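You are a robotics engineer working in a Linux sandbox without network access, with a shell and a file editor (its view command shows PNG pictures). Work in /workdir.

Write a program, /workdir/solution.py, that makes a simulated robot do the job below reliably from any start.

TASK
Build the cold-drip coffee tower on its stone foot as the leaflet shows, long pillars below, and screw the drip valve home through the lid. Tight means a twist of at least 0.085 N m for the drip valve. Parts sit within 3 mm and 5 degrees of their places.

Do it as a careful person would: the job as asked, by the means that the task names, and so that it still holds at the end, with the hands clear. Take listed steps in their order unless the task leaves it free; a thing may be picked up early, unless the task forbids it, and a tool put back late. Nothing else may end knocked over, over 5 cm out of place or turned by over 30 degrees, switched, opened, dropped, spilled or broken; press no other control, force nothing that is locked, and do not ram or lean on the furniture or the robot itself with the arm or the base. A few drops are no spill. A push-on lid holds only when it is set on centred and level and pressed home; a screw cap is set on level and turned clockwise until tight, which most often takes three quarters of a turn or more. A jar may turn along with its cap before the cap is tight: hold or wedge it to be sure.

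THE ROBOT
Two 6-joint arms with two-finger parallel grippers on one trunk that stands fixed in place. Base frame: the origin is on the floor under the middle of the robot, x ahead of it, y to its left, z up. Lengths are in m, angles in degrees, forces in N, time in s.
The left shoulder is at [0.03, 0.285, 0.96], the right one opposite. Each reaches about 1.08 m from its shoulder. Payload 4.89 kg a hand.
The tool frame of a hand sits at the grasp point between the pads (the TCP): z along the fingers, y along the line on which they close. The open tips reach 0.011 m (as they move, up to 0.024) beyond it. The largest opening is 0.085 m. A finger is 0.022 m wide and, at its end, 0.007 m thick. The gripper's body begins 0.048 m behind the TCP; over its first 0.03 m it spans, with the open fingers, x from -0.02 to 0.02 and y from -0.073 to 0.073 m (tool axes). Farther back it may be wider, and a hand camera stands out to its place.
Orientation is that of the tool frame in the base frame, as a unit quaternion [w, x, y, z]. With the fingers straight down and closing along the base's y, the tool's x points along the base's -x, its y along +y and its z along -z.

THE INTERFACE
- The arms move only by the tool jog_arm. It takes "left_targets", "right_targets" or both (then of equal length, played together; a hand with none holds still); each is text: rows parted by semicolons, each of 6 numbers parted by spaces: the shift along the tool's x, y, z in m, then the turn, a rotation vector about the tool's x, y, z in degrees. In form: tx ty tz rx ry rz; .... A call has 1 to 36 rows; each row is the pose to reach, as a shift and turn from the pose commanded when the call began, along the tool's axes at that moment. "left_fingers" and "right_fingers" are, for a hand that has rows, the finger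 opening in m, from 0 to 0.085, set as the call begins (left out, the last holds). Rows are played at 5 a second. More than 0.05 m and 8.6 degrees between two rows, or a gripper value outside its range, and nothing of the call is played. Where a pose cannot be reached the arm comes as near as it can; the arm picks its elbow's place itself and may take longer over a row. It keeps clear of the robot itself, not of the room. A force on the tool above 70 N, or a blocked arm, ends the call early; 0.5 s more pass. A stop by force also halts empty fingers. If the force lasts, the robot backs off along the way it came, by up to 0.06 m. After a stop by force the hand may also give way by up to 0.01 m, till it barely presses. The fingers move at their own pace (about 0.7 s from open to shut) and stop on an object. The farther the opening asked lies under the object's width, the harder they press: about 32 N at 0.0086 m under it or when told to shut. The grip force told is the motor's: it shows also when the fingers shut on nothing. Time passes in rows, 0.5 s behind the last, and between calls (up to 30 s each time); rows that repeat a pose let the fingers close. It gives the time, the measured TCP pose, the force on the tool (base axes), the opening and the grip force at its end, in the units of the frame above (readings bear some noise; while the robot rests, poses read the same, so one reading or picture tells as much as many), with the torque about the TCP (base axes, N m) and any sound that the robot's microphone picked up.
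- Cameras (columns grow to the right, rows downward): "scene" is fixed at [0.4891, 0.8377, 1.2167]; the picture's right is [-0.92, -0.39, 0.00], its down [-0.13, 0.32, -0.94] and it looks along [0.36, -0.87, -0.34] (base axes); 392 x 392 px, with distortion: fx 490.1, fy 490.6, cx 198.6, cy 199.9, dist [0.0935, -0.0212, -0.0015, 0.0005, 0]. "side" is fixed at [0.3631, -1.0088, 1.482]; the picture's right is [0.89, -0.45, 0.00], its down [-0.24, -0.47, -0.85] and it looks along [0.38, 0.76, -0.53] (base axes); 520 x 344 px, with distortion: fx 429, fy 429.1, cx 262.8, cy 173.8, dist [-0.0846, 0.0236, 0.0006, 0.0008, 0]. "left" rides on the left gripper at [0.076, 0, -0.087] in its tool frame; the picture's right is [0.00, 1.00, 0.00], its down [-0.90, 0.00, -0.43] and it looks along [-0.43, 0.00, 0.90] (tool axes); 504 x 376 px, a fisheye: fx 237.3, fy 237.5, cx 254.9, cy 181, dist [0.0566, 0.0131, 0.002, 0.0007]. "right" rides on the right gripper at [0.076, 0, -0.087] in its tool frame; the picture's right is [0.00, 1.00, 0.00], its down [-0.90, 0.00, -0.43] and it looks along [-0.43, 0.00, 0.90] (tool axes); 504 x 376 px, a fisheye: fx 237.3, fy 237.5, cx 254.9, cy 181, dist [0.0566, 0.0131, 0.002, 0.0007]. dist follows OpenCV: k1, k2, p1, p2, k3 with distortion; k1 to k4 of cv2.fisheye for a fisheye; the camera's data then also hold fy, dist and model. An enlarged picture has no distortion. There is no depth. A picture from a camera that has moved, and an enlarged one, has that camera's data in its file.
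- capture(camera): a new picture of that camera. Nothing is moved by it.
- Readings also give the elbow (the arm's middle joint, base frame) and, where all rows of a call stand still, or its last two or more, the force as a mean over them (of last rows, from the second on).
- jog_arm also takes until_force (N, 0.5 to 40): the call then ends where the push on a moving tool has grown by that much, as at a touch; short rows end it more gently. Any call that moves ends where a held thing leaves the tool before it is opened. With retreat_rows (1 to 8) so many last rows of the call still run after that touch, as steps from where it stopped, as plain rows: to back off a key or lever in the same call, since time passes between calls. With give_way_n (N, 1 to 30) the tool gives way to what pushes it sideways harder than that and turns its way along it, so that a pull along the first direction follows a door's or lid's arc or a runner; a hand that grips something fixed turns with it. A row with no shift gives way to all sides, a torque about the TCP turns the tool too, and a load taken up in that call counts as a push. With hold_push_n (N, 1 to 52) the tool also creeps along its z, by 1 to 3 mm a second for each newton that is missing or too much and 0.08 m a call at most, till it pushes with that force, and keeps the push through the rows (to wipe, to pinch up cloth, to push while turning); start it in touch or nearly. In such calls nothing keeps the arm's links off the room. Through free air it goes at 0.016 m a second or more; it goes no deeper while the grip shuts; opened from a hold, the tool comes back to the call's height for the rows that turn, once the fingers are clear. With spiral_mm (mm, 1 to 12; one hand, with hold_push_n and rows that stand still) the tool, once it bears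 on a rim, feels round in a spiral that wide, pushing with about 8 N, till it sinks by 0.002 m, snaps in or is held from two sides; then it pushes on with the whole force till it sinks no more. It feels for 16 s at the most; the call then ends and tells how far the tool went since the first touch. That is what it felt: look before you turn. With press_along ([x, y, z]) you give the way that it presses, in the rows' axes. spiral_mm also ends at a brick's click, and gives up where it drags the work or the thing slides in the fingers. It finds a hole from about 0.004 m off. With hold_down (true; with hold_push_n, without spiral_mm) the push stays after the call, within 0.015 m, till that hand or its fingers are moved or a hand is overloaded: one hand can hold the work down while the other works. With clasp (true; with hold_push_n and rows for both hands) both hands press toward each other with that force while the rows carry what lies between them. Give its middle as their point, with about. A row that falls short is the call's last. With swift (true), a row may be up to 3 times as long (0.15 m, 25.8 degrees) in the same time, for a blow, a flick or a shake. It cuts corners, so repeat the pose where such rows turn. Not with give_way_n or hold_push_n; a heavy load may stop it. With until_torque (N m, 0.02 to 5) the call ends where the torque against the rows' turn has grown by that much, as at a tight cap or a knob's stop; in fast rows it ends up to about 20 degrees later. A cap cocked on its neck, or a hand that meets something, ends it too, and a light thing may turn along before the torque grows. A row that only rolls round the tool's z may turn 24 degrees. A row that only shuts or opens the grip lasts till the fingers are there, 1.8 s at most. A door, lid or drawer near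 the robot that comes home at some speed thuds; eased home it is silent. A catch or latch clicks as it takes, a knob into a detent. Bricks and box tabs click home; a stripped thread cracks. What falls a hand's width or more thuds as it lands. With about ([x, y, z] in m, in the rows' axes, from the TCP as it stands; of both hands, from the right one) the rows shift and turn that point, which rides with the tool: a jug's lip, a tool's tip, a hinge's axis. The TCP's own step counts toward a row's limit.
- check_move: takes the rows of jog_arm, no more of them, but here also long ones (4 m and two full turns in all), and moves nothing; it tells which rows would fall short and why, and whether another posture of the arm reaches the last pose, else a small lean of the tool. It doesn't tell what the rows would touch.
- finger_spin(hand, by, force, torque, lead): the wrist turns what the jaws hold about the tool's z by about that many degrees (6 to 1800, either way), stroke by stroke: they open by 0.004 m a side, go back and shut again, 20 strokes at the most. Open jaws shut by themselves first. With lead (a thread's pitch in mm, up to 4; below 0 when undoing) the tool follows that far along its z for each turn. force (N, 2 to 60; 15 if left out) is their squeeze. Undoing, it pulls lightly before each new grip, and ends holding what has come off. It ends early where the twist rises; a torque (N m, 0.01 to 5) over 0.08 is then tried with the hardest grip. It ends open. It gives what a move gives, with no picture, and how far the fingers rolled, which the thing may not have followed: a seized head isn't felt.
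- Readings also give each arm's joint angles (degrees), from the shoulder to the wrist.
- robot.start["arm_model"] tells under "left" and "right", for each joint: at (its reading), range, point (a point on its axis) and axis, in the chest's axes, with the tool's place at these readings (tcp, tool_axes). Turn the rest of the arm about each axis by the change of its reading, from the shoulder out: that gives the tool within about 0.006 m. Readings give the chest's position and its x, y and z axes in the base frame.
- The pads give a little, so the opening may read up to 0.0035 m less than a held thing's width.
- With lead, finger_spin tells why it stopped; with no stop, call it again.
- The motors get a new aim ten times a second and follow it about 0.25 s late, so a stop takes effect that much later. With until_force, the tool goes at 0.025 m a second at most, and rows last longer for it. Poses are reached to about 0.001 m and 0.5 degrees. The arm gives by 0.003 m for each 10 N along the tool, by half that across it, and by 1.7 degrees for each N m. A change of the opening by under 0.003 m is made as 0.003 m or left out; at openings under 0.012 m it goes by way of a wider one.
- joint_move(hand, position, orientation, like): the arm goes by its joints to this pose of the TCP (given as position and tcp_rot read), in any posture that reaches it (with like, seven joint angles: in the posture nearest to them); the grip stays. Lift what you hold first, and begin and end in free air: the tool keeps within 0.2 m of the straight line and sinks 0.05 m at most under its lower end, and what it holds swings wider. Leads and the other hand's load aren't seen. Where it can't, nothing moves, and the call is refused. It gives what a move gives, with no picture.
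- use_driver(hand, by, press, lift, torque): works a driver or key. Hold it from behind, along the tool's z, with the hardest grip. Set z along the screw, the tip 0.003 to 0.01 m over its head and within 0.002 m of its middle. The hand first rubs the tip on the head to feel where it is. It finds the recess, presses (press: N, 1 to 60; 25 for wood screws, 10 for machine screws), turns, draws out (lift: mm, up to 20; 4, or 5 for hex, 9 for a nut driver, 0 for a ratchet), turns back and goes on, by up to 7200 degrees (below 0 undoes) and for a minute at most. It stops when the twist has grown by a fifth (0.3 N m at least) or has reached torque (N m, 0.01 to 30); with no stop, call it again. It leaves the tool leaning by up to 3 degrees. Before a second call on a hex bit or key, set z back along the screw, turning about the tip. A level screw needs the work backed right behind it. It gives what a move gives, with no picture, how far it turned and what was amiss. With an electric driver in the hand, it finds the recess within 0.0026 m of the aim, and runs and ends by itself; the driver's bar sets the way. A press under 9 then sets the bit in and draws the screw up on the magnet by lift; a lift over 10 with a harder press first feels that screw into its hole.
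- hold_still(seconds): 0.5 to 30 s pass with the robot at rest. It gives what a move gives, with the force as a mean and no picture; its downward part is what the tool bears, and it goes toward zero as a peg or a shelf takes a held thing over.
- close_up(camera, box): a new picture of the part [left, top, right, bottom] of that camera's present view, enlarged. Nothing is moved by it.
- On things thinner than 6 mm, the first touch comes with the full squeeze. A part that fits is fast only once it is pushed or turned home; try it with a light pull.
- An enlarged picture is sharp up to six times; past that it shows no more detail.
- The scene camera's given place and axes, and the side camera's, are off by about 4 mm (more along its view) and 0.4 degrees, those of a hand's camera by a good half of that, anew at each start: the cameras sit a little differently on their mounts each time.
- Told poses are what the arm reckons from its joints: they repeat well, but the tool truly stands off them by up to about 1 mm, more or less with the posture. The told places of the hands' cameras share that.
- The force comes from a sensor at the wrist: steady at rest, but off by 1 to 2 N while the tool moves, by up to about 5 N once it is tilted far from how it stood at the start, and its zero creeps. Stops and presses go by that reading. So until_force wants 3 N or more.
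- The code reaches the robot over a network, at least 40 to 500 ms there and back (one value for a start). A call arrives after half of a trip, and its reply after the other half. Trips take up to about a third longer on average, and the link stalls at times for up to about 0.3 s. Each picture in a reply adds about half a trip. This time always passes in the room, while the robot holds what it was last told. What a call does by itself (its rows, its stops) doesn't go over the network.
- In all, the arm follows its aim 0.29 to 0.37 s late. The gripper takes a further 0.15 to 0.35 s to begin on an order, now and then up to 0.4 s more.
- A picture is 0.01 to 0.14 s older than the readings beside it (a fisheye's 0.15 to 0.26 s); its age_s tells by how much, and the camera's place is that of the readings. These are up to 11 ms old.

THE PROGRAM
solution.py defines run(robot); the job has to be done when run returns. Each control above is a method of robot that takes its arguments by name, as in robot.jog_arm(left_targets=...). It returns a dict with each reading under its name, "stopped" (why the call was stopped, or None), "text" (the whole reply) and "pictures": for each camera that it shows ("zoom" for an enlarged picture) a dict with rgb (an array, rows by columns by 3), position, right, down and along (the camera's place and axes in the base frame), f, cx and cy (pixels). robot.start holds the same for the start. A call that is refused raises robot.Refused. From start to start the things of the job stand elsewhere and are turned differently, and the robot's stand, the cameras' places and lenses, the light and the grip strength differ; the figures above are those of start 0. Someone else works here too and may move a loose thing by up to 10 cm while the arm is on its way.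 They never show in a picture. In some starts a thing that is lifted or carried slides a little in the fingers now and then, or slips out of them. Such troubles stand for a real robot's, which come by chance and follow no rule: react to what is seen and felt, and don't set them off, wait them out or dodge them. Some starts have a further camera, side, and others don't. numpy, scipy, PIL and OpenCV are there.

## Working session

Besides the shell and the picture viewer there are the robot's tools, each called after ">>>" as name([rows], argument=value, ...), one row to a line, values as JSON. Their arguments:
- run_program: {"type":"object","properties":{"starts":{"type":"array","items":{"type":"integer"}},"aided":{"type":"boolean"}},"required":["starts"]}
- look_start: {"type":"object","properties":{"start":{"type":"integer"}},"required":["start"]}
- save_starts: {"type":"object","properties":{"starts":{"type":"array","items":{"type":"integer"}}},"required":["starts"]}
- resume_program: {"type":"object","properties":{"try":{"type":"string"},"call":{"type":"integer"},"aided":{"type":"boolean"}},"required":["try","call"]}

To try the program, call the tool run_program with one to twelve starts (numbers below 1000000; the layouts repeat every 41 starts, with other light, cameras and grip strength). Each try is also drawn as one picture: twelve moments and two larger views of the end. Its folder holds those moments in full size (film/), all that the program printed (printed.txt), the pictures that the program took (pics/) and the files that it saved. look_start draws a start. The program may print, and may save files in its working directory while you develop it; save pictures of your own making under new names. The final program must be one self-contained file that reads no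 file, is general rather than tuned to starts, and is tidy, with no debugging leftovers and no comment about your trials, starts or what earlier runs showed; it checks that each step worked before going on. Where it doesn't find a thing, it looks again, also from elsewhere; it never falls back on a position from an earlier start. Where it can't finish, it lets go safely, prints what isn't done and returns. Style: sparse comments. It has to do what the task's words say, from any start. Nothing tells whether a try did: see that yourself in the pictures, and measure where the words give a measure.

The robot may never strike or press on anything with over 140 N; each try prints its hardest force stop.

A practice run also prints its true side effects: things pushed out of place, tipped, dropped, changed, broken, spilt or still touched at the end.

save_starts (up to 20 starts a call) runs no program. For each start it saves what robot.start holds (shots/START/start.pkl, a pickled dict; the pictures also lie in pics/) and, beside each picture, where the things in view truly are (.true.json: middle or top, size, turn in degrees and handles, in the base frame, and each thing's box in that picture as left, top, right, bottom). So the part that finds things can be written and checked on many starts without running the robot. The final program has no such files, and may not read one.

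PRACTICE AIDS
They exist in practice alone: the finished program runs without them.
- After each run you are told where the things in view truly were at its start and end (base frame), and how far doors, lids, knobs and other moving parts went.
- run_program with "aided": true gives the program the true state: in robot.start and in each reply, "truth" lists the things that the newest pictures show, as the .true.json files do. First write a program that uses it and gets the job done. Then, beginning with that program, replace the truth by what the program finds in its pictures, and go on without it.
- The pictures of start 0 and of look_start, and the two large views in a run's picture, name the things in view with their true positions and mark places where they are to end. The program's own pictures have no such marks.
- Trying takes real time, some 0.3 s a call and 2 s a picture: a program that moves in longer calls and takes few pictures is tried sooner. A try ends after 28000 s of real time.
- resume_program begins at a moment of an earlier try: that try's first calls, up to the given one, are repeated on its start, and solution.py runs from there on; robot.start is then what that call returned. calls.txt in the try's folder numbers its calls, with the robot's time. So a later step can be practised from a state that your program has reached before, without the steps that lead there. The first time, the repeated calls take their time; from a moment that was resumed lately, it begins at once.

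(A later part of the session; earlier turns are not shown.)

```bash
cd /workdir; cat src/c_cell.py src/d_find.py
```

```text
# ---------------------------------------------------------------- moving and looking

CLUTTER = 0.87      # nothing loose on the table stands higher
CAMERA = np.array([0.076, 0, -0.087])
CAMERA_AXES = rot(Y, -25.6) @ rot(UP, 90)
CUBE = np.array(list(itertools.product((-1, 0, 1), repeat=3)), float)


class Slipped(Trouble):
    """A held part left the fingers."""


class Cell:
    """The robot, and what it knows of the things round it."""

    def __init__(self, robot):
        self.robot, self.reading = robot, dict(robot.start)
        self.mount = {hand: np.eye(4) for hand in HANDS}
        self.parts = []
        self.fixtures = np.zeros((0, 3))
        self.lens = {hand: robot.start['pictures'][hand] for hand in HANDS}

    def tool(self, hand):
        w, x, y, z = self.reading[hand + '_tcp_rot']
        return pose(self.reading[hand + '_position'], Rotation.from_quat([x, y, z, w]).as_matrix())

    def width(self, hand):
        return float(np.clip(self.reading[hand + '_grip_width'], 0, 0.085))

    def force(self, hand):
        return np.array(self.reading[hand + '_ft_force'], float)

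    def torque(self, hand):
        return np.array(self.reading[hand + '_wrist_torque'], float)

    def held(self, hand):
        return next((part for part in self.parts if part.hand == hand), None)

    def call(self, name, **arguments):
        try:
            reply = getattr(self.robot, name)(**arguments)
        except self.robot.Refused as refusal:
            raise Trouble(f'{name} was refused: {refusal}')
        self.reading.update(reply)
        for part in self.parts:
            if part.hand:
                part.T = self.tool(part.hand) @ part.grip
        return reply

    def play(self, hand, poses, fingers=None, **options):
        """One call through the poses, reckoned from the measured pose. Returns why it stopped early, or None."""
        steps = [inverse(self.tool(hand)) @ T for T in poses]
        options[hand + '_targets'] = ';'.join(
            ' '.join(f'{v:.5f}' for v in (*S[:3, 3], *np.degrees(spin_of(S[:3, :3])))) for S in steps)
        if fingers is not None:
            options[hand + '_fingers'] = round(float(np.clip(fingers, 0, 0.085)), 4)
        before = self.width(hand)
        stopped = self.call('jog_arm', **options)['stopped']
        part = self.held(hand)
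        if part and fingers is None and self.width(hand) < before - 5 * MM:
            part.hand = None
            raise Slipped(f'the {part.kind} slipped out of the fingers')
        return stopped

    def move(self, hand, *stops, step=0.03, fingers=None):
        """Straight lines through free air, easing in and out of each."""
        for stop in stops:
            start = self.tool(hand)
            far, turn = apart(start, stop)
            n = math.ceil(1.5 * max(far / step, turn / 5.5, 0.5))
            vector = spin_of(stop[:3, :3] @ start[:3, :3].T)
            rows = [pose(start[:3, 3] + (stop - start)[:3, 3] * t, spin(vector * t) @ start[:3, :3])
                    for t in (s * s * (3 - 2 * s) for s in np.arange(1, n + 1) / n)]
            rows += [stop] * (stop is stops[-1])
            for k in range(0, len(rows), 34):
                stopped = self.play(hand, rows[k:k + 34], fingers)
                if stopped:
                    raise Trouble(f'the {hand} arm was stopped: {stopped}')

    def feel(self, hand, goal, limit, step=2 * MM):
        """Goes toward goal until the push on the tool has grown by limit. True if it touched."""
        rows = between(self.tool(hand), goal, step, 2)
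        for k in range(0, len(rows), 35):
            if self.play(hand, rows[k:k + 35] + rows[k:k + 35][-1:], until_force=limit):
                return True
        return False

    def rest(self, hand, fingers=None, rows=3):
        self.play(hand, [self.tool(hand)] * rows, fingers)

    def cloud(self, parts):
        return np.vstack([self.fixtures, *(apply(part.T, part.shape.cloud) for part in parts)])

    @staticmethod
    def arm_cloud(hand, T, width):
        middle, half = hand_boxes(width)
        points = [apply(T, (middle[:, None] + half[:, None] * CUBE).reshape(-1, 3))]
        chain = posture(hand, T)[1]
        if chain is not None:
            ball = 0.06 * CUBE / np.maximum(np.linalg.norm(CUBE, axis=1, keepdims=True), 1)
            points += [a + (b - a) * t + ball for a, b in zip(chain, chain[1:])
                       for t in np.linspace(0, 1, 2 + int(norm(b - a) / 0.06))]
        return np.vstack(points)

    def obstacles(self, hand, without=None):
        """Points on everything that this arm must keep off, the other arm included."""
        other = OTHER[hand]
        return np.vstack([self.cloud(part for part in self.parts if part.hand != hand and part is not without),
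                          self.arm_cloud(other, self.tool(other), self.width(other))])

    @staticmethod
    def lowest(T, width, load=None):
        middle, half = hand_boxes(width)
        low = (apply(T, middle)[:, 2] - half @ np.abs(T[2, :3])).min()
        return min(low, apply(T @ load.grip, load.shape.cloud[::5])[:, 2].min()) if load else low

    @staticmethod
    def clearance(hand, T, width, cloud, load=None, room=8):
        """The least gap, up to 4 cm, between the cloud and the arm with its load; -1 out of reach."""
        spare, chain = posture(hand, T)
        if spare < room:
            return -1.0
        gap = 0.04
        local = apply(inverse(T), cloud)
        near = local[(np.abs(local - [0.023, 0, -0.09]) < [0.117, 0.115, 0.155]).all(1)]
        if len(near):
            middle, half = hand_boxes(width)
            out = np.abs(near[:, None] - middle) - half
            gap = min(gap, math.sqrt((np.maximum(out, 0) ** 2).sum(2).min()) or out.max(2).min())
        high = cloud[cloud[:, 2] > chain[:, 2].min() - 0.11]
        if len(high):
            for a, b, radius in zip(chain, chain[1:], (0.065, 0.062, 0.06, 0.052)):
                along = np.clip((high - a) @ (b - a) / norm(b - a) ** 2, 0, 1)[:, None]
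                gap = min(gap, math.sqrt(((high - a - along * (b - a)) ** 2).sum(1).min()) - radius)
        if load:
            local = apply(inverse(load.grip), local)
            size = np.array([load.shape.radius, load.shape.radius, load.shape.height / 2])
            near = local[(np.abs(local - size * UP) < size + 0.04).all(1)]
            if len(near):
                gap = min(gap, load.shape.distance(near).min())
        return gap

    def route(self, hand, A, B, width, cloud, load=None):
        """Stops from A to B that keep well clear of the cloud and above the clutter; None if there are none."""
        ends = [(E[:3, 3], self.clearance(hand, E, width, cloud, load, 0), self.lowest(E, width, load)) for E in (A, B)]
        room = min(6, posture(hand, A)[0] - 2, posture(hand, B)[0] - 2)

        def free(T):
            floor = min(CLUTTER, *(low - 4 * MM + 2 * norm(flat(T[:3, 3] - p)) for p, _, low in ends))
            need = min(0.02, *(gap - 2 * MM + 0.15 * max(0, norm(T[:3, 3] - p) - 0.06) for p, gap, _ in ends))
            return self.lowest(T, width, load) >= floor and self.clearance(hand, T, width, cloud, load, room) >= need

        def open_way(P, Q):
            poses = between(P, Q, 0.015, 4)[:-1]
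            return all(map(free, poses[len(poses) // 2::3] + poses))

        if open_way(A, B):
            return [B]
        nodes = [A, B]
        for E, rise, pull in itertools.product((A, B), (0.03, 0.06, 0.1, 0.14, 0.19, 0.25, 0.32), (0, 0.04, 0.1, 0.2)):
            T = shifted(E, UP * rise + unit(flat(shoulder_of(hand) - E[:3, 3])) * pull)
            if T[2, 3] < 1.35 and free(T):
                nodes.append(T)
        places = np.array([T[:3, 3] for T in nodes])
        cost = np.linalg.norm(places[:, None] - places, axis=2) + 0.05
        checked = set()
        while True:
            before = dijkstra(cost, indices=1, return_predecessors=True)[1]
            if before[0] < 0:
                return None
            way = [0]
            while way[-1] != 1:
                way.append(before[way[-1]])
            for i, j in zip(way, way[1:]):
                if (i, j) not in checked and not open_way(nodes[i], nodes[j]):
                    cost[i, j] = cost[j, i] = np.inf
                    break
                checked.add((i, j))
            else:
                return [nodes[k] for k in way[1:]]

    def travel(self, hand, goal, fingers=None):
        width = self.width(hand) if fingers is None else max(fingers, self.width(hand))
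        stops = self.route(hand, self.tool(hand), goal, width, self.obstacles(hand), self.held(hand))
        if stops is None:
            raise Trouble(f'the {hand} arm finds no free way')
        self.move(hand, *stops[:-1])
        self.move(hand, stops[-1], fingers=fingers)

    def as_view(self, picture, hand):
        return View(picture, hand, self.mount[hand], {h: (self.tool(h), self.width(h)) for h in HANDS})

    def wide(self, hand):
        return self.as_view(self.call('capture', camera=hand)['pictures'][hand], hand)

    def zoom(self, hand, points, margin=0.012):
        """An enlarged picture of the points."""
        view = View(self.lens[hand], hand, np.eye(4), {})
        view.T = self.tool(hand) @ pose(CAMERA, CAMERA_AXES) @ self.mount[hand]
        pixels = view.project(points)
        low, high = pixels.min(0).clip(0, view.size), pixels.max(0).clip(0, view.size)
        half = max(36, (high - low).max() / 2 + margin * view.scale(points.mean(0)))
        if half > 140:
            return self.wide(hand)
        middle = ((low + high) / 2).clip(half, view.size - half)
        box = [round(float(v), 1) for v in (*(middle - half), *(middle + half))]
        return self.as_view(self.call('close_up', camera=hand, box=box)['pictures']['zoom'], hand)

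    @staticmethod
    def viewpoint(target, yaw, elevation, distance):
        """The tool pose whose camera sees the target along the heading yaw, a little clear of the fingers."""
        R = facing(yaw, 90 - elevation - 22)
        sight = rot(UP, yaw) @ rot(Y, elevation) @ X
        return pose(target - sight * distance - R @ CAMERA, R)


# ---------------------------------------------------------------- finding the parts

WORK_AREA = (0.62, 1.10, -0.62, 0.56)
SURVEY = {'left': ((0.68, 0.40, -5), (0.86, 0.36, -5), (0.85, 0.10, -15), (0.68, 0.12, -10)),
          'right': ((0.68, -0.44, 5), (0.87, -0.46, 5), (0.86, -0.22, 10), (0.68, -0.17, 10))}
# kind: how many, and how deep they stand in a holder
KIT = {'shelf': (2, 0), 'long pillar': (3, 9.5 * MM), 'short pillar': (3, 9.5 * MM), 'valve': (1, 26 * MM),
       'beaker': (1, 0), 'carafe': (1, 0), 'globe': (1, 0), 'filter': (1, 0), 'lid': (1, 0)}
TIPPY = ('globe', 'filter', 'lid')
SEEN = 0.33         # the share of its edges that a part shows at least where it truly is


class Finder(Cell):
    """Finds the foot and the loose parts, and finds them again when they have moved."""

    def __init__(self, robot):
        super().__init__(robot)
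        self.foot = None
        self.built = []

    def park(self, hand):
        self.travel(hand, pose([0.5, 0.5 * SIDE[hand], 1.1], facing(0, 15)))

    def free_at(self, hand, T, cloud):
        return self.lowest(T, 0.085) > CLUTTER and self.clearance(hand, T, 0.085, cloud, room=14) > 0.025

    def sweep(self, nudge=0.0):
        """Wide pictures of the whole work area."""
        views = []
        for hand in HANDS:
            self.park(OTHER[hand])
            cloud = self.obstacles(hand)
            for x, y, yaw in SURVEY[hand]:
                stands = (pose([x - back - nudge, y + nudge, 1.0 + rise], facing(yaw, 19))
                          for back, rise in ((0, 0), (0.04, 0.05), (0.1, 0.1), (0.2, 0.12)))
                stand = next((T for T in stands if self.free_at(hand, T, cloud)), None)
                if stand is not None:
                    self.travel(hand, stand, fingers=0.085)
                    views.append(self.wide(hand))
        return views

    def take_stock(self):
        for nudge in (0, 0.05):
            views = self.sweep(nudge)
            if self.find_foot(views):
                break
        else:
            raise Trouble('the foot was not found')
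        for view in views:
            view.T = view.told @ self.mount[view.hand]
        for kind, (count, sunk) in KIT.items():
            probe = Part(kind, pose([0, 0, BOARD - 3 * MM * (kind in TIPPY)]), sunk)
            for _, T in candidates(views, probe, WORK_AREA, self.parts, keep=4 * count):
                part = probe.moved(T)
                if len(self.of(kind)) < count and not overlaps(part, self.parts):
                    self.refine(part, [view for view in views if view.shows(part.middle)])
                    self.parts.append(part)

    def of(self, kind):
        return [part for part in self.parts if part.kind == kind]

    def find_foot(self, views):
        """Finds the foot, and by it how the hand cameras truly sit on their mounts."""
        foot = Part('foot', pose([0, 0, TABLE]))
        for _, foot.T in candidates([view for view in views if view.hand == 'left'], foot, WORK_AREA, keep=2):
            self.parts, self.fixtures = [foot], leaflet(foot.base)
            if all(self.calibrate(hand, foot) for hand in HANDS[::-1]):
                self.foot = foot
                return True
        self.parts = []
        return False

    def calibrate(self, hand, foot):
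        self.park(OTHER[hand])
        ahead, views = heading(foot.base - shoulder_of(hand)), []
        cloud = self.obstacles(hand)
        for turn, elevation in ((45, 35), (10, 68), (-10, 48), (-50, 40)):
            stands = (self.viewpoint(foot.middle, ahead + SIDE[hand] * turn, elevation, d) for d in np.arange(0.22, 0.4, 0.02))
            stand = next((T for T in stands if self.free_at(hand, shifted(T, -0.02 * UP), cloud)), None)
            if stand is not None:
                self.travel(hand, stand)
                views.append(self.zoom(hand, apply(foot.T, foot.shape.cloud), 0.016))
        if len(views) < 3:
            return False
        for start in (7 * MM, 3 * MM):
            fit(views, {foot: slack(10, 0.1, 0.05)}, start=start, wobble=0.3 * MM, mounts=True)
        spins = [turned(foot.T, rot(UP, a), foot.base) for a in range(-60, 60, 2)]
        foot.T = best_shift(views, foot, spins, lattice(0, MM))[1]
        for start in (2 * MM, 1 * MM):
            share = fit(views, {foot: slack(5, 0.1, 0.05, 3)}, start=start, wobble=0.4 * MM, mounts=True)[foot]
        if share > SEEN:
            self.mount[hand] = inverse(views[0].told) @ views[0].T
        return share > SEEN

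    def refine(self, part, views, reach=6 * MM):
        """Fits a roughly placed loose part to the views. Returns the share of its edges that show."""
        if part.kind in TIPPY:
            poses, shifts = leanings(part, 24, 6), lattice(reach + part.shape.height / 6, 2 * MM, 4 * MM)
            spread = slack(4, 4, 6)
        elif part.shape.holed:
            poses = [turned(part.T, rot(UP, a), part.base) for a in range(-60, 60, 3)]
            shifts, spread = lattice(reach, 1.5 * MM), slack(4, 1, 1.5, 4)
        else:
            poses, shifts, spread = [part.T], lattice(reach, MM), slack(4, 1, 1.5)
        part.T = best_shift(views, part, poses, shifts, self.parts)[1]
        return fit(views, {part: spread}, self.parts, start=2 * MM)[part]

    def openness(self, eye, part):
        points = apply(part.T, part.shape.cloud[::max(1, len(part.shape.cloud) // 40)])
        hidden = np.zeros(len(points), bool)
        for other in self.parts:
            if other is not part:
                hidden |= other.shape.hides(apply(inverse(other.T), points), apply(inverse(other.T), eye), 2 * MM)
        return 1 - hidden.mean()

    def circle_round(self, hand, part, count, distances):
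        """Moves the camera to count open viewpoints of the part, as far apart as may be, yielding at each."""
        cloud, ahead, stands = self.obstacles(hand), heading(part.base - shoulder_of(hand)), []
        for turn, elevation in itertools.product(range(-75, 76, 15), (35, 45, 55)):
            for distance in distances:
                T = self.viewpoint(part.middle, ahead + turn, elevation, distance)
                if self.free_at(hand, T, cloud):
                    eye = apply(T, CAMERA)
                    stands.append((self.openness(eye, part) - distance - abs(turn) / 400, unit(eye - part.middle), T))
                    break
        taken = []
        while stands and len(taken) < count:
            best = max(range(len(stands)), key=lambda k: stands[k][0] + min([50] + [angle(stands[k][1], s) for s in taken]) / 60)
            _, sight, T = stands.pop(best)
            taken.append(sight)
            self.travel(hand, T, fingers=0.085)
            yield

    def inspect(self, hand, part):
        """Looks closely at a loose part from two sides. True if it is there."""
        points = apply(part.T, part.shape.cloud)
        views = [self.zoom(hand, points, 0.025) for _ in self.circle_round(hand, part, 2, (0.2, 0.24, 0.28, 0.34))]
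        before = part.T
        if views and self.refine(part, views) > SEEN:
            return True
        part.T = before
        return False

    def nearer_hand(self, point):
        return 'left' if point[1] > self.foot.base[1] else 'right'

    def search(self, part):
        """Finds a loose part that is not where it was: first round that place, then all over the table."""
        others = [other for other in self.parts if other is not part]
        x, y = part.middle[:2]
        for stage in range(3):
            if stage == 0:
                hand, area = self.nearer_hand(part.base), (x - 0.12, x + 0.12, y - 0.12, y + 0.12)
                self.park(OTHER[hand])
                views = [self.wide(hand) for _ in self.circle_round(hand, part, 3, (0.26, 0.3, 0.36))]
            else:
                views, area = self.sweep(0.05 * stage - 0.05), WORK_AREA
            probe = Part(part.kind, pose([0, 0, BOARD - 3 * MM * (not part.sunk)]), part.sunk)
            for _, part.T in candidates(views, probe, area, others, keep=2):
                self.refine(part, [view for view in views if view.shows(part.middle)])
                hand = self.nearer_hand(part.base)
                self.park(OTHER[hand])
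                if self.inspect(hand, part):
                    return
        self.parts.remove(part)
        raise Trouble(f'the {part.kind} was not found')


def leaflet(foot):
    """Points on the leaflet, which leans back behind the foot."""
    return np.array([foot + [0.235 + 0.75 * z, y, z]
                     for y in np.arange(-0.2, 0.201, 0.02) for z in np.arange(0, 0.281, 0.02)])
```

```bash
cd /workdir; cat src/e_build.py src/f_valve.py dev/hooks.py dev/r1.py dev/blob.py
```

```text
# ---------------------------------------------------------------- building

# kind: width between the pads, lowest height of the finger tips on the part, the grip's distance from its axis,
# how far it goes into its seat (all mm), and the push that seats it (N)
HANDLING = {'carafe': (49.6, 69, 0, 4, 6), 'long pillar': (18, 92, 0, 9, 10), 'short pillar': (18, 59, 0, 9, 10),
            'shelf': (49.5, 2.5, 53.3, 9, 11), 'beaker': (55.6, 50, 0, 37, 5), 'filter': (15, 73, 0, 74, 4),
            'globe': (56.4, 71, 0, 16, 5), 'lid': (25, 16.8, 0, 8, 5), 'valve': (25, 98.5, 0, 93, 4)}
PLAY = 18 * MM      # how much wider than a part the fingers open round it
HOVER = 0.05


class Missed(Trouble):
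    """A part was not where the hand went for it."""


def grasp(kind, yaw, lean, side):
    """The tool's pose in the part's frame."""
    width, low, offset = np.array(HANDLING[kind][:3]) * MM
    R = facing(yaw, lean)
    crossing = UP * (low + 6 * MM * math.sin(math.radians(lean))) + side * offset * R[:, 1]
    return pose(crossing - R @ [5 * MM, 0, tip(width)], R)


class Seat:
    """Where a part belongs: at offset in the frame of the first of the parts that bear it."""

    def __init__(self, kind, bearers, offset):
        self.kind, self.bearers, self.offset = kind, bearers, np.array(offset, float)
        self.entry = HANDLING[kind][3] * MM

    @property
    def T(self):
        first, *pillars = self.bearers
        place = first.base + swing(first.axis, UP) @ first.T[:3, :3] @ self.offset
        R = swing(first.axis, UP) @ first.T[:3, :3]
        if self.kind == 'shelf':
            place[:2] = np.mean([p.at(p.shape.height) for p in pillars], axis=0)[:2]
        return pose(place, R)

    def error(self, part):
        """The shift, and the turn about its base, that would bring the part here."""
        R = swing(part.axis, UP)
        if part.shape.holed:
            R = rot(UP, (heading(self.T[:3, 0]) - heading(R @ part.T[:3, 0]) + 60) % 120 - 60) @ R
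        return self.T[:3, 3] - part.base, R


class Builder(Finder):
    """Picks the parts up and sets them into their seats."""

    def cost_at(self, hand, part, G, rise, others, bearers):
        """How awkward it is to hold the part as it stands with the grasp G; None if that can't be done."""
        T, width = part.T @ G, HANDLING[part.kind][0] * MM
        above = shifted(T, UP * rise)
        room = min(posture(hand, T)[0], posture(hand, above)[0])
        ground = min(BOARD, apply(part.T, part.shape.cloud)[:, 2].min())
        if room < 14 or self.lowest(T, width) < ground + MM:
            return None
        gap = min(self.clearance(hand, P, width + PLAY, others) for P in (T, above, shifted(T, UP * rise / 2)))
        if gap < 4 * MM or self.clearance(hand, T, width + PLAY / 2, bearers) < -1.5 * MM:
            return None
        askew = abs((heading(-T[:3, 0]) - heading(T[:3, 3] - shoulder_of(hand)) + 180) % 360 - 180)
        return 3 * max(0, 1 - gap / 0.02) + max(0, 36 - room) / 16 + askew / 70

    def plans(self, part, goal, bearers=(), parts=None, entry=0.0):
        """Ways to take the part to the pose goal, best first: (cost, hand, tool pose there, tool pose at the goal)."""
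        found, there = [], part.moved(goal)
        parts = [p for p in (parts or self.parts) if p is not part]
        clouds = [(self.cloud(parts), self.cloud([part])),
                  (self.cloud(p for p in parts if p not in bearers), self.cloud([there, *bearers]))]
        sides = (1, -1) if part.shape.holed else (0,)
        for hand, lean, side in itertools.product(HANDS, (12, 19, 26, 34, 42), sides):
            grasps = {yaw: grasp(part.kind, yaw, lean, side) for yaw in range(0, 360, 12)}
            picks = {yaw: self.cost_at(hand, part, G, HOVER, *clouds[0]) for yaw, G in grasps.items()}
            if all(cost is None for cost in picks.values()):
                continue
            puts = {yaw: self.cost_at(hand, there, G, entry + 0.025, *clouds[1]) for yaw, G in grasps.items()}
            pairs = [(picks[a] + puts[b], a, b) for a in grasps for b in grasps
                     if picks[a] is not None and puts[b] is not None and not (part.shape.holed and (a - b) % 120)]
            if pairs:
                cost, a, b = min(pairs)
                cost += abs(lean - 17) / 25 + 0.5 * (hand != self.nearer_hand(part.base))
                found.append((cost, hand, part.T @ grasps[a], goal @ grasps[b]))
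        return sorted(found, key=lambda plan: plan[0])

    def watch(self, hand, point):
        """Puts this hand's camera where it sees the point from the side."""
        cloud = self.cloud(part for part in self.parts if not part.hand)
        for distance, elevation, yaw in itertools.product((0.33, 0.37, 0.42), (24, 32, 40), (62, 50)):
            T = self.viewpoint(point, -SIDE[hand] * yaw, elevation, distance)
            if self.free_at(hand, T, cloud):
                if apart(T, self.tool(hand))[0] > 0.03:
                    self.travel(hand, T, fingers=0.085)
                return
        raise Trouble(f'the {hand} camera finds no place to watch from')

    def pick(self, hand, part, T):
        """Takes the part with the tool at T, after a last look from just above."""
        width = HANDLING[part.kind][0] * MM
        G, before = inverse(part.T) @ T, part.T
        self.travel(hand, shifted(T, part.axis * HOVER), fingers=width + PLAY)
        view = self.zoom(hand, apply(part.T, part.shape.cloud))
        part.T = best_shift([view], part, [part.T], lattice(4 * MM, MM), self.parts)[1]
        share = fit([view], {part: slack(3, 0.5, 1, 2 if part.shape.holed else 0.1)}, self.parts)[part]
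        if share < SEEN:
            part.T = before
            raise Missed(f'the {part.kind} is no longer where it was')
        T = part.T @ G
        self.move(hand, shifted(T, part.axis * 0.03))
        if self.feel(hand, T, 6, step=4 * MM):
            self.move(hand, shifted(self.tool(hand), UP * HOVER))
            raise Missed(f'the fingers met something on their way to the {part.kind}')
        self.rest(hand, width - 12 * MM, rows=6)
        if abs(self.width(hand) - width) > 4 * MM:
            self.let_go(hand, width)
            raise Missed(f'the fingers did not close on the {part.kind}')
        grip = inverse(self.tool(hand)) @ part.T
        grip = turned(grip, swing(grip[:3, 2], grip[:3, 2] * [1, 0, 1]), np.zeros(3))
        grip[1, 3] = inverse(G)[1, 3]
        part.hand, part.grip, sunk, part.sunk = hand, grip, part.sunk, 0.0
        self.move(hand, shifted(self.tool(hand), (part.axis * sunk + UP * 0.025)), step=8 * MM)

    def let_go(self, hand, width):
        part = self.held(hand)
        if part:
            part.hand = None
        self.rest(hand, width + PLAY, rows=6)
        self.move(hand, shifted(self.tool(hand), UP * HOVER), step=0.012)

    def views_of(self, part, bearers, hands=HANDS):
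        """Pictures from both hands of a part and of what bears it."""
        near = np.vstack([apply(p.T, p.shape.cloud) for p in (part, *bearers)])
        views = []
        for hand in hands:
            points = near
            if hand == part.hand:
                points = near[(apply(inverse(self.tool(hand)), near)[:, 2] > 0) & (np.hypot(*(near - part.base)[:, :2].T) < 0.09)]
            views.append(self.zoom(hand, points))
        return views

    def measure(self, part, bearers, slid=True):
        """Finds how the held part lies in the fingers, and where its bearers stand."""
        views = self.views_of(part, bearers)
        tool = self.tool(part.hand)
        heights = [bearer.base[2] for bearer in bearers]
        fit(views, {bearer: self.standing(bearer) for bearer in bearers}, self.parts)
        pads = apply(tool, np.array([0, 0, tip(self.width(part.hand)) - 8 * MM]))
        poses = [turned(part.T, rot(tool[:3, 1], a), pads) for a in (np.arange(-24, 25, 2) if slid else (-2, 0, 2))]
        shifts = (lattice(0.012 if slid else 3 * MM, MM) @ tool[:3, [0, 2, 1]].T)
        part.T = best_shift(views, part, poses, shifts, self.parts)[1]
        spreads = {bearer: self.standing(bearer) for bearer in bearers}
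        share = fit(views, {part: slack(3, 3, 3, 3), **spreads}, self.parts, start=1.5 * MM)[part]
        for bearer, z in zip(bearers, heights):
            bearer.T = pose([*bearer.base[:2], z], swing(bearer.axis, UP) @ bearer.T[:3, :3])
        if share < SEEN:
            part.T = tool @ part.grip
            raise Trouble(f'the {part.kind} is not to be seen in the fingers')
        part.grip = inverse(tool) @ part.T

    @staticmethod
    def standing(part):
        return slack(0.8, 0.1, 0.1, 0.4 if part.shape.holed else 0.01)

    def aimed(self, part, seat, height, aside=0.0):
        """The tool pose that holds the part upright, height over its seat."""
        shift, R = seat.error(part)
        return shifted(turned(self.tool(part.hand), R, part.base), shift + UP * height + aside)

    def insert(self, part, seat):
        """Lowers the held part into its seat, guided by both cameras; it stays held."""
        hand, push = part.hand, HANDLING[part.kind][4]
        self.measure(part, seat.bearers)
        for aside in ((0, 0), (0, 0), (1.3, 0), (-1.3, 0), (0, 1.3), (0, -1.3)):
            aside = np.array([*aside, 0]) * MM
            for _ in range(3):
                self.move(hand, self.aimed(part, seat, seat.entry + 8 * MM, aside), step=0.01)
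                self.measure(part, seat.bearers, slid=False)
                shift, R = seat.error(part)
                if norm(flat(shift + aside)) < 1.5 * MM and norm(spin_of(R)) < math.radians(1.2):
                    break
            self.move(hand, self.aimed(part, seat, seat.entry + 3 * MM, aside), step=0.005)
            self.feel(hand, self.aimed(part, seat, -5 * MM, aside), push, step=1.5 * MM)
            self.measure(part, seat.bearers)
            if seat.error(part)[0][2] > -2 * MM:
                return
            print(f'The {part.kind} stopped short of its seat; trying again.')
            self.move(hand, shifted(self.tool(hand), UP * (seat.entry + 8 * MM + seat.error(part)[0][2])), step=0.005)
        raise Trouble(f'the {part.kind} does not go into its seat')

    def fetch(self, kinds, goal, bearers=(), entry=0.0):
        """Picks up the handiest of the parts and carries it to a little above the pose goal."""
        for _ in range(5):
            part = kinds[0]
            if len(kinds) > 1:
                part = min(kinds, key=lambda p: norm(p.base - self.foot.base))
            try:
                if part.kind in TIPPY:
                    hand = self.nearer_hand(part.base)
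                    self.watch(OTHER[hand], goal[:3, 3] + UP * 0.04)
                    if not self.inspect(hand, part):
                        raise Missed(f'the {part.kind} is no longer where it was')
                plans = self.plans(part, goal, bearers, entry=entry)
                if not plans:
                    raise Trouble(f'no hand gets at the {part.kind}')
                _, hand, pick, put = plans[0]
                self.watch(OTHER[hand], goal[:3, 3] + UP * 0.04)
                self.pick(hand, part, pick)
                self.travel(hand, shifted(put, UP * (entry + 0.025)))
                return part
            except (Missed, Slipped) as trouble:
                print(f'Looking again: {trouble}.')
                self.search(part)
        raise Trouble(f'the {part.kind} could not be picked up')

    def add(self, seat, release=True):
        loose = [part for part in self.of(seat.kind) if part not in self.built]
        part = self.fetch(loose, seat.T, seat.bearers, seat.entry)
        self.insert(part, seat)
        if release:
            self.let_go(part.hand, self.width(part.hand))
            self.confirm(part, seat)
        self.built.append(part)
        return part

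    def confirm(self, part, seat):
        """Checks that a part that was let go sits in its seat."""
        views = self.views_of(part, seat.bearers)
        shift, R = seat.error(part)
        part.T = shifted(turned(part.T, R, part.base), shift)
        fit(views, {bearer: self.standing(bearer) for bearer in seat.bearers}, self.parts)
        share = fit(views, {part: slack(2, 2, 2, 2)}, self.parts, start=1.5 * MM, wobble=0.1 * MM)[part]
        shift, R = seat.error(part)
        if share < SEEN or norm(shift) > 2.8 * MM or math.degrees(norm(spin_of(R))) > 4:
            raise Trouble(f'the {part.kind} does not sit in its seat')
        part.T = pose([*part.base[:2], seat.T[2, 3]], swing(part.axis, UP) @ part.T[:3, :3])

    def clear_the_back(self):
        """Brings forward what the finished tower would bar the way to."""
        foot = self.foot
        frame = [Part('shelf', shifted(foot.T, UP * z)) for z in (0.133, 0.225)]
        frame += [Part('long pillar', pose(apply(foot.T, hole + UP * z))) for hole in HOLES for z in (0.015, 0.107)]
        for kind, height in (('globe', 0.227), ('lid', 0.302), ('filter', 0.25)):
            for part in self.of(kind):
                if norm(flat(part.base - foot.base)) > 0.3:
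                    continue
                stay = [p for p in self.parts if p.kind in TIPPY or p is foot]
                plans = self.plans(part, shifted(foot.T, UP * height), frame, stay + frame)
                if not plans or plans[0][0] > 3:
                    self.set_aside(part)

    def set_aside(self, part):
        side = SIDE[self.nearer_hand(part.base + Y * 0.12)]
        spots = [np.array([0.57, self.foot.base[1] + side * y, TABLE]) for y in (0.14, 0.26, 0.02)]
        spot = next(s for s in spots if not overlaps(Part('foot', pose(s)), self.parts))
        self.fetch([part], pose(spot))
        hand = part.hand
        self.measure(part, [])
        upright = turned(self.tool(hand), swing(part.axis, UP), part.base)
        self.move(hand, upright)
        self.feel(hand, shifted(upright, UP * (TABLE - 5 * MM - part.base[2])), 5)
        self.let_go(hand, self.width(hand))

    def storey(self, floor, kind):
        """Three pillars in the holes of floor, and a shelf on them."""
        holes = sorted(HOLES, key=lambda hole: -(floor.T[:3, :3] @ hole) @ [1, 0.3, 0])
        level = floor.shape.height - PEG
        pillars = [self.add(Seat(kind, [floor], hole + UP * level)) for hole in holes]
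        return self.add(Seat('shelf', [floor, *pillars], UP * (level + SHAPES[kind].height - PEG)))


# ---------------------------------------------------------------- the valve, and the whole job

SNUG, TIGHT = 0.06, 0.135      # N m: where the run-down stops, and how far the valve is then tightened


class Job(Builder):
    def strokes(self, hand, home):
        """Tool poses on the valve's knob over the widest clockwise stroke that the arm can make."""
        ahead, best = heading(home - shoulder_of(hand)), []
        cloud = self.cloud(part for part in self.parts if part.kind not in ('valve', 'lid'))
        for lean in (19, 26, 33):
            poses = [pose(home) @ grasp('valve', ahead + a, lean, 0) for a in range(45, -46, -5)]
            usable = [self.clearance(hand, T, 0.04, cloud, room=16) > 5 * MM for T in poses]
            runs = [[T for T, _ in run] for good, run in itertools.groupby(zip(poses, usable), lambda pair: pair[1]) if good]
            best = max([best, *runs], key=len)
            if len(best) >= 16:
                break
        if len(best) < 7:
            raise Trouble('the arm cannot turn the valve')
        return best

    def steady(self, hand, globe, strokes):
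        """Closes this hand on the globe's shoulders, clear of the other hand's strokes."""
        swept = np.vstack([self.arm_cloud(OTHER[hand], T, 0.045) for T in strokes[::2] + strokes[-1:]])
        tower = self.cloud(part for part in self.parts if part is not globe)
        options = []
        for yaw, lean in itertools.product(range(30, 101, 5), (62, 68, 74, 80)):
            R = facing(-SIDE[hand] * yaw, lean)
            T = pose(globe.at(58.5 * MM) - R @ [11 * MM, 0, tip(0.078) - 7 * MM], R)
            back = shifted(T, -0.09 * unit(flat(R[:, 2])))
            gap = min(self.clearance(hand, P, 0.085, cloud, room=14) * weight
                      for P in (T, back) for cloud, weight in ((swept, 1), (tower, 2.5)))
            options.append((min(gap, 0.025) - yaw * 1e-5, T, back))
        gap, T, back = max(options, key=lambda option: option[0])
        if gap < 5 * MM:
            raise Trouble('the other hand cannot get at the globe')
        self.travel(hand, back, fingers=0.085)
        self.move(hand, shifted(T, (back - T)[:3, 3] * 0.4))
        if self.feel(hand, T, 5, step=4 * MM):
            raise Trouble('the hand met something on its way to the globe')
        self.rest(hand, 0.070, rows=6)
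        return back

    def twist(self, hand, point):
        """The torque that the hand feels about the upright through point."""
        return (self.torque(hand) + np.cross(self.tool(hand)[:3, 3] - point, self.force(hand)))[2]

    def screw(self, valve, lid, globe):
        hand = valve.hand
        home = np.array([*valve.base[:2], lid.at(26 * MM)[2] - 96.8 * MM])
        valve.hand = None
        self.rest(hand, 0.04, rows=5)
        strokes = self.strokes(hand, home)
        self.move(hand, *strokes[:1])
        back = self.steady(OTHER[hand], globe, strokes)
        turned_by, twist = 0.0, 0.0
        while twist < TIGHT and turned_by < 2400:
            self.play(hand, [self.tool(hand)] * 2 + between(self.tool(hand), strokes[0], 0.01, 8) + strokes[:1] * 3, 0.04)
            unloaded = self.twist(hand, home)
            self.rest(hand, 0.012, rows=5)
            stopped = self.play(hand, strokes[1:], until_torque=SNUG)
            twist = self.twist(hand, home) - unloaded
            print('stroke', round(turned_by), bool(stopped), round(twist, 3), np.round(self.force(hand), 1), np.round(self.force(OTHER[hand]), 1), self.width(hand), self.width(OTHER[hand]))
            while (stopped or twist > SNUG) and twist < TIGHT and apart(self.tool(hand), strokes[-1])[1] > 3:
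                self.play(hand, [turned(self.tool(hand), rot(UP, -2.5), home)] * 3)
                twist = self.twist(hand, home) - unloaded
                print('  nudge', round(twist, 3), round(apart(self.tool(hand), strokes[0])[1], 1))
                stopped = twist > SNUG / 2
            turned_by += apart(self.tool(hand), strokes[0])[1]
        self.let_go(hand, 0.025)
        self.rest(OTHER[hand], 0.085, rows=4)
        self.move(OTHER[hand], back, step=0.015)
        return twist, turned_by

    def build(self):
        self.take_stock()
        self.clear_the_back()
        self.add(Seat('carafe', [self.foot], UP * 20 * MM))
        lower = self.storey(self.foot, 'long pillar')
        beaker = self.add(Seat('beaker', [lower], UP * -18 * MM))
        self.add(Seat('filter', [beaker, lower], UP * 4 * MM))
        upper = self.storey(lower, 'short pillar')
        globe = self.add(Seat('globe', [upper], UP * 2 * MM))
        lid = self.add(Seat('lid', [globe, upper], UP * 75 * MM))
        valve = self.add(Seat('valve', [lid, globe], UP * -67 * MM), release=False)
        print(self.screw(valve, lid, globe))


def run(robot):
    Job(robot).build()


# ---- dev hooks
import pickle, time, sys, os
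NAMES={'tower foot':'foot','ring shelf':'shelf','coffee carafe':'carafe','grounds beaker':'beaker','stemmed filter':'filter','water globe':'globe','globe lid':'lid','drip valve':'valve','long pillar':'long pillar','short pillar':'short pillar'}
class D: n=0; truth=[]; cell=None; k=0; last=None
def f1(v,s=1000): return '('+' '.join('%.1f'%(x*s) for x in v)+')'
def terr(p):
    c=[t for t in D.truth if NAMES.get(t['name'])==p.kind]
    if not c: return ''
    t=min(c,key=lambda t:norm(np.array(t['centre'])-p.middle))
    return ' err%s tilt %.1f/%s'%(f1(p.middle-t['centre']),angle(p.axis,UP),t['tilt'])
_call=Cell.call
def call(self,name,**a):
    D.n+=1; D.cell=self; r=_call(self,name,**a)
    t=r.get('truth'); t=t['things'] if isinstance(t,dict) else t
    if t and r.get('pictures'):
        D.truth=t+[u for u in D.truth if u['name'] not in [x['name'] for x in t]]
    if r.get('stopped'):
        h='left' if 'left_targets' in a else 'right'
        print('   #%d stop: %s | F%s'%(D.n,r['stopped'][:110],f1(self.force(h),1)))
    txt=r.get('text','')
    for line in txt.split('\n'):
        if 'sound' in line or 'heard' in line: print('   #%d %s'%(D.n,line[:200]))
    return r
Cell.call=call
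_fit=fit
def fit(views,spreads,scene=(),**k):
    before={p:p.T for p in spreads}; q=_fit(views,spreads,scene,**k)
    if spreads:
        p=next(iter(spreads)); who=sys._getframe(1).f_code.co_name
        print('   #%d %s %s q=%.2f at%s moved%s%s'%(D.n,who,p.kind,q[p],f1(p.base),f1(p.base-before[p][:3,3]),terr(p)),' '.join('%.2f'%q[o] for o in list(spreads)[1:]))
        if (len(views)<=2 or k.get('mounts')) and views:
            ims=[]
            for v in views[:4]:
                im=np.zeros((504,504,3),np.uint8); im[:v.rgb.shape[0],:v.rgb.shape[1]]=v.rgb[:504,:504]
                for o in spreads:
                    for u,w in v.edges(o,list({*scene,*spreads}))[1]: im[int(round(w)),int(round(u))]=(255,0,255) if o is p else (0,255,255)
                ims.append(im[::-1,::-1,::-1])
            cv2.imwrite('ov_%03d.jpg'%D.n,np.hstack(ims),[1,93])
    return q
def traced(cls,name,fmt):
    f=getattr(cls,name)
    def g(self,*a,**k):
        print('#%d t=%.0f cpu=%.0f %s %s'%(D.n,self.reading['time_s'],time.process_time(),name,fmt(self,*a)))
        return f(self,*a,**k)
    setattr(cls,name,g)
def state(self):
    return dict(parts=[(p.kind,p.T,p.sunk,p.hand,p.grip,p in self.built) for p in self.parts],order=[self.parts.index(p) for p in self.built],mount=self.mount,fixtures=self.fixtures,n=D.n,reading={k:v for k,v in self.reading.items() if k not in('pictures','truth')},lens={h:{k:v for k,v in c.items() if k!='rgb'} for h,c in self.lens.items()})
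def ck(self,seat,*a):
    pickle.dump(state(self),open('state_%03d.pkl'%D.n,'wb')); return seat.kind
traced(Builder,'add',ck)
traced(Builder,'pick',lambda s,h,p,T:'%s %s yaw %.0f lean %.0f room %.0f'%(h,p.kind,heading(-T[:3,0]),angle(T[:3,2],-UP),posture(h,T)[0]))
traced(Builder,'insert',lambda s,p,seat:'yaw %.0f w %.1f F %.0f'%(heading(-s.tool(p.hand)[:3,0]),s.width(p.hand)*1000,s.reading[p.hand+'_grip_force']))
traced(Builder,'search',lambda s,p:p.kind)
traced(Builder,'set_aside',lambda s,p:p.kind)
_err=Seat.error
def err(self,p):
    s,R=_err(self,p); t='     seat error %s turn%s'%(f1(s),f1(np.degrees(spin_of(R)),1))
    if t!=D.last: print(t); D.last=t
    return s,R
Seat.error=err

def restore(robot,blob):
    import base64,zlib
    st=pickle.loads(zlib.decompress(base64.b64decode(blob)))
    class R:
        Refused=robot.Refused
        start={**st.get('reading',{}),**robot.start,'pictures':{h:{**c,'rgb':np.zeros((376,504,3),np.uint8)} for h,c in st['lens'].items()}}
        def __getattr__(s,k): return getattr(robot,k)
    j=Job(R()); D.n=st['n']; j.mount=st['mount']; j.fixtures=st['fixtures']
    for k,T,sunk,hand,grip,b in st['parts']:
        p=Part(k,T,sunk); p.hand,p.grip=hand,grip; j.parts.append(p)
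    j.foot=j.parts[0]; j.built=[j.parts[i] for i in st['order']]
    if 'left_position' not in j.reading: j.call('hold_still',seconds=.5)
    return j
def run(robot):
    j=restore(robot,BLOB); lid,globe=j.of('lid')[0],j.of('globe')[0]
    for p in j.built[4:]: p.T=shifted(p.T,UP*(.001 if p.base[2]<.9 else .002))
    valve=j.add(Seat('valve',[lid,globe],UP*-67*MM),release=False)
    h=valve.hand
    print(j.screw(valve,lid,globe))
    j.watch('left',lid.base); j.views_of(valve,[lid,globe])
    for t in D.truth: print(t['name'],t['centre'],t['tilt'],t['yaw'])
import sys,pickle,zlib,base64
st=pickle.load(open(sys.argv[1],'rb'))
for c in st['lens'].values(): c.pop('rgb',None)
print('BLOB=%r'%base64.b64encode(zlib.compress(pickle.dumps(st))).decode())
```

```bash
cd /workdir; ls runs; ls runs/020*; ls runs/020*/film; cat runs/020*/printed.txt | head -120
```

```text
003_start0
004_start0
005_start29
006_start29
007_start29
008_start29
009_start29
010_start29
011_start29
012_start29
013_start29
014_start29
015_start29
016_start41
017_start1
017_start12
017_start19
017_start24
017_start26
017_start28
017_start3
017_start30
017_start31
017_start4
017_start6
017_start7
018_start29
019_start1
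019_start29
019_start7
020_start29
calls.txt
film
film.png
ov_354.jpg
ov_362.jpg
ov_365.jpg
ov_370.jpg
pics
printed.txt
solution.py
state_351.pkl
00_0s.png
01_45s.png
02_122s.png
03_172s.png
04_241s.png
05_339s.png
06_471s.png
07_653s.png
08_895s.png
09_1048s.png
10_1227s.png
11_1381s.png
#351 t=714 cpu=1 add valve
#352 t=717 cpu=2 pick right valve yaw -0 lean 19 room 60
   #354 pick valve q=0.57 at(743.6 -400.8 747.2) moved(0.3 0.3 0.1) err(1.3 -0.7 -0.8) tilt 0.4/0 
#360 t=742 cpu=2 insert yaw 23 w 24.8 F 27
   #362 measure lid q=0.69 at(785.0 -30.4 1044.0) moved(-0.3 -0.2 0.0) err(0.0 -0.4 -0.0) tilt 0.0/0 0.53
   #362 measure valve q=0.71 at(781.7 -30.8 1096.9) moved(-0.7 -0.3 -0.0) err(0.1 -1.1 -0.1) tilt 1.5/1 0.69 0.53
     seat error (3.3 0.4 -119.9) turn(-0.4 -1.5 0.0)
   #365 measure lid q=0.68 at(784.9 -30.4 1044.0) moved(-0.1 -0.1 0.0) err(-0.1 -0.4 -0.0) tilt 0.0/0 0.55
   #365 measure valve q=0.68 at(786.1 -30.9 1077.8) moved(0.3 0.1 -0.4) err(-0.4 -0.8 -0.2) tilt 0.5/1 0.68 0.55
     seat error (-1.1 0.4 -100.9) turn(0.2 0.5 0.0)
     seat error (-0.9 -0.1 -96.5) turn(-0.0 0.2 0.0)
   #368 stop: stopped in row 33 (right hand): the force on the tool changed by as much as was asked; the commanded pose now  | F(-0.1 1.5 0.0)
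   #370 measure lid q=0.67 at(784.9 -30.2 1043.9) moved(-0.1 0.3 -0.0) err(-0.1 -1.2 -0.1) tilt 0.0/0 0.50
   #370 measure valve q=0.62 at(785.1 -30.3 977.8) moved(-0.8 -0.4 0.4) err(0.2 -1.2 0.8) tilt 0.2/0 0.67 0.50
     seat error (-0.2 0.1 -0.8) turn(0.1 -0.1 0.0)
   #376 stop: stopped in row 5 (left hand): the held thing left the tool; the commanded pose is now the measured one | F(-2.3 1.3 2.1)
   #377 stop: stopped in row 5 (left hand): the held thing left the tool; the commanded pose is now the measured one | F(-1.2 1.5 0.1)
stroke 0 False 0.032 [1.7 0.6 2.8] [-3.5  1.2  3.2] 0.0245 0.0695
stroke 90 False 0.024 [ 1.2  0.1 -0.5] [-3.7  1.4  4.1] 0.0245 0.0692
stroke 180 False 0.036 [ 2.3 -1.4 -0.4] [-4.8  2.4  4.8] 0.0245 0.0692
stroke 269 False 0.024 [ 2.2 -1.   0.9] [-3.5  2.1  5.1] 0.0245 0.0689
stroke 359 False 0.034 [ 3.1 -0.8  0.5] [-5.1  1.7  5.2] 0.0245 0.0689
stroke 449 False 0.036 [ 1.1 -0.3  2.7] [-3.5  1.3  5.2] 0.0245 0.0689
stroke 539 False 0.002 [ 3.  -0.6 -0.3] [-4.4  1.7  5.5] 0.0245 0.0683
stroke 629 False 0.056 [ 2.5 -0.5  0.7] [-4.2  1.5  5.6] 0.0245 0.0683
stroke 719 False 0.014 [ 1.3  0.  -0.2] [-3.1  1.3  5.6] 0.0245 0.0683
   #406 stop: stopped in row 2 (left hand): the held thing left the tool; the commanded pose is now the measured one | F(1.1 0.9 0.8)
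stroke 809 True 0.058 [1.1 0.9 0.8] [-4.3  2.2  3.1] 0.024 0.0656
  nudge 0.064 11.0
  nudge 0.042 13.5
  nudge 0.032 16.1
  nudge 0.021 18.7
stroke 827 False -0.051 [-1.4  1.4 -0.2] [-1.2  0.4  1.8] 0.0248 0.07
   #416 stop: stopped in row 16 (right hand): the torque grew by the amount asked; the commanded pose is now the measured on | F(0.8 1.5 1.1)
stroke 918 True -0.02 [0.8 1.5 1.1] [-2.4  0.   0.4] 0.0248 0.07
  nudge 0.021 71.5
stroke 989 False 0.062 [-1.   1.2  0.4] [-2.   0.6  0.7] 0.024 0.07
   #423 stop: stopped in row 2 (right hand): the torque grew by the amount asked; the commanded pose is now the measured one | F(-0.9 1.0 0.5)
stroke 1079 True 0.002 [-0.9  1.   0.5] [-2.5  1.6  0.1] 0.0245 0.07
  nudge 0.039 3.2
  nudge 0.056 5.8
  nudge 0.077 8.1
  nudge 0.046 10.6
  nudge 0.087 13.0
  nudge 0.056 15.6
  nudge 0.046 18.0
  nudge 0.048 20.4
  nudge -0.001 23.2
   #435 stop: stopped in row 7 (right hand): the torque grew by the amount asked; the commanded pose is now the measured one | F(-0.6 2.2 -0.5)
stroke 1103 True -0.031 [-0.6  2.2 -0.5] [-2.   0.8  0.2] 0.0248 0.07
  nudge 0.018 27.6
   #439 stop: stopped in row 2 (right hand): the torque grew by the amount asked; the commanded pose is now the measured one | F(-1.2 1.6 0.4)
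stroke 1130 True 0.019 [-1.2  1.6  0.4] [-2.1  0.8  0.1] 0.0248 0.07
  nudge 0.059 4.2
  nudge 0.06 6.2
  nudge 0.001 8.9
   #445 stop: stopped in row 14 (right hand): the torque grew by the amount asked; the commanded pose is now the measured on | F(-0.7 1.3 -0.4)
stroke 1139 True -0.081 [-0.7  1.3 -0.4] [-2.4  0.3  0.4] 0.024 0.07
  nudge -0.003 68.9
   #449 stop: stopped in row 2 (right hand): the torque grew by the amount asked; the commanded pose is now the measured one | F(-0.5 0.2 -0.2)
stroke 1208 True -0.028 [-0.5  0.2 -0.2] [-2.4  0.6  0.5] 0.0248 0.07
  nudge -0.016 3.1
   #453 stop: stopped in row 3 (right hand): the torque grew by the amount asked; the commanded pose is now the measured one | F(-0.9 1.2 0.3)
stroke 1211 True -0.027 [-0.9  1.2  0.3] [-2.5  0.3  0.5] 0.0248 0.07
  nudge 0.052 12.7
  nudge 0.051 15.3
  nudge 0.062 17.8
  nudge 0.052 20.1
  nudge 0.052 22.7
  nudge 0.073 25.4
  nudge 0.03 27.8
  nudge 0.03 30.2
   #464 stop: stopped in row 2 (right hand): the torque grew by the amount asked; the commanded pose is now the measured one | F(-1.0 1.3 0.4)
stroke 1241 True 0.0 [-1.   1.3  0.4] [-2.3  0.4  0.4] 0.0248 0.07
  nudge 0.039 3.8
  nudge 0.049 6.3
  nudge 0.02 8.8
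   #470 stop: stopped in row 3 (right hand): the torque grew by the amount asked; the commanded pose is now the measured one | F(-0.9 1.6 0.3)
stroke 1250 True -0.05 [-0.9  1.6  0.3] [-2.5  0.6  0.8] 0.0248 0.07
  nudge 0.04 9.1
  nudge 0.041 11.6
  nudge 0.039 14.0
  nudge 0.018 16.6
stroke 1267 False -0.02 [-0.4  1.1 -0.2] [-2.   0.8  0.6] 0.0245 0.07
   #480 stop: stopped in row 3 (right hand): the torque grew by the amount asked; the commanded pose is now the measured one | F(-0.7 1.1 0.7)
stroke 1357 True -0.029 [-0.7  1.1  0.7] [-2.2  0.5  0.6] 0.0245 0.07
  nudge 0.008 6.2
stroke 1363 False 0.032 [-0.3  0.7 -0.4] [-2.1  0.7  0.8] 0.0248 0.07
stroke 1453 False -0.009 [-0.2  1.2 -0.2] [-2.   0.6  0.5] 0.0248 0.07
   #490 stop: stopped in row 3 (right hand): the torque grew by the amount asked; the commanded pose is now the measured one | F(-0.8 1.3 1.1)
stroke 1543 True -0.029 [-0.8  1.3  1.1] [-2.2  0.3  0.6] 0.0248 0.07
  nudge 0.029 5.4
   #494 stop: stopped in row 3 (right hand): the torque grew by the amount asked; the commanded pose is now the measured one | F(-0.9 1.2 0.1)
stroke 1548 True 0.012 [-0.9  1.2  0.1] [-1.9  0.5  0.6] 0.0248 0.07
  nudge 0.04 7.3
  nudge 0.03 9.6
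  nudge 0.052 12.2
  nudge 0.03 14.6
  nudge 0.031 17.1
  nudge 0.03 19.6
  nudge 0.062 22.0
  nudge 0.029 24.8
   #505 stop: stopped in row 3 (right hand): the torque grew by the amount asked; the commanded pose is now the measured one | F(-0.9 1.8 0.3)
stroke 1573 True 0.06 [-0.9  1.8  0.3] [-2.2  0.6  0.8] 0.0248 0.07
  nudge 0.092 6.8
  nudge 0.049 9.4
  nudge 0.081 11.7
  nudge 0.061 14.1
  nudge 0.049 16.9
  nudge 0.061 19.2
  nudge 0.081 21.8
  nudge 0.092 24.3
  nudge 0.059 26.9
  nudge 0.018 29.2
   #518 stop: stopped in row 3 (right hand): the torque grew by the amount asked; the commanded pose is now the measured one | F(-0.6 2.3 0.5)
stroke 1602 True -0.011 [-0.6  2.3  0.5] [-2.1  0.6  0.6] 0.0245 0.07
  nudge 0.03 9.5
  nudge 0.019 12.2
stroke 1614 False 0.013 [ 0.1  0.9 -0.2] [-2.1  0.7  0.2] 0.0248 0.07
   #526 stop: stopped in row 3 (right hand): the torque grew by the amount asked; the commanded pose is now the measured one | F(-0.5 2.0 1.0)
```

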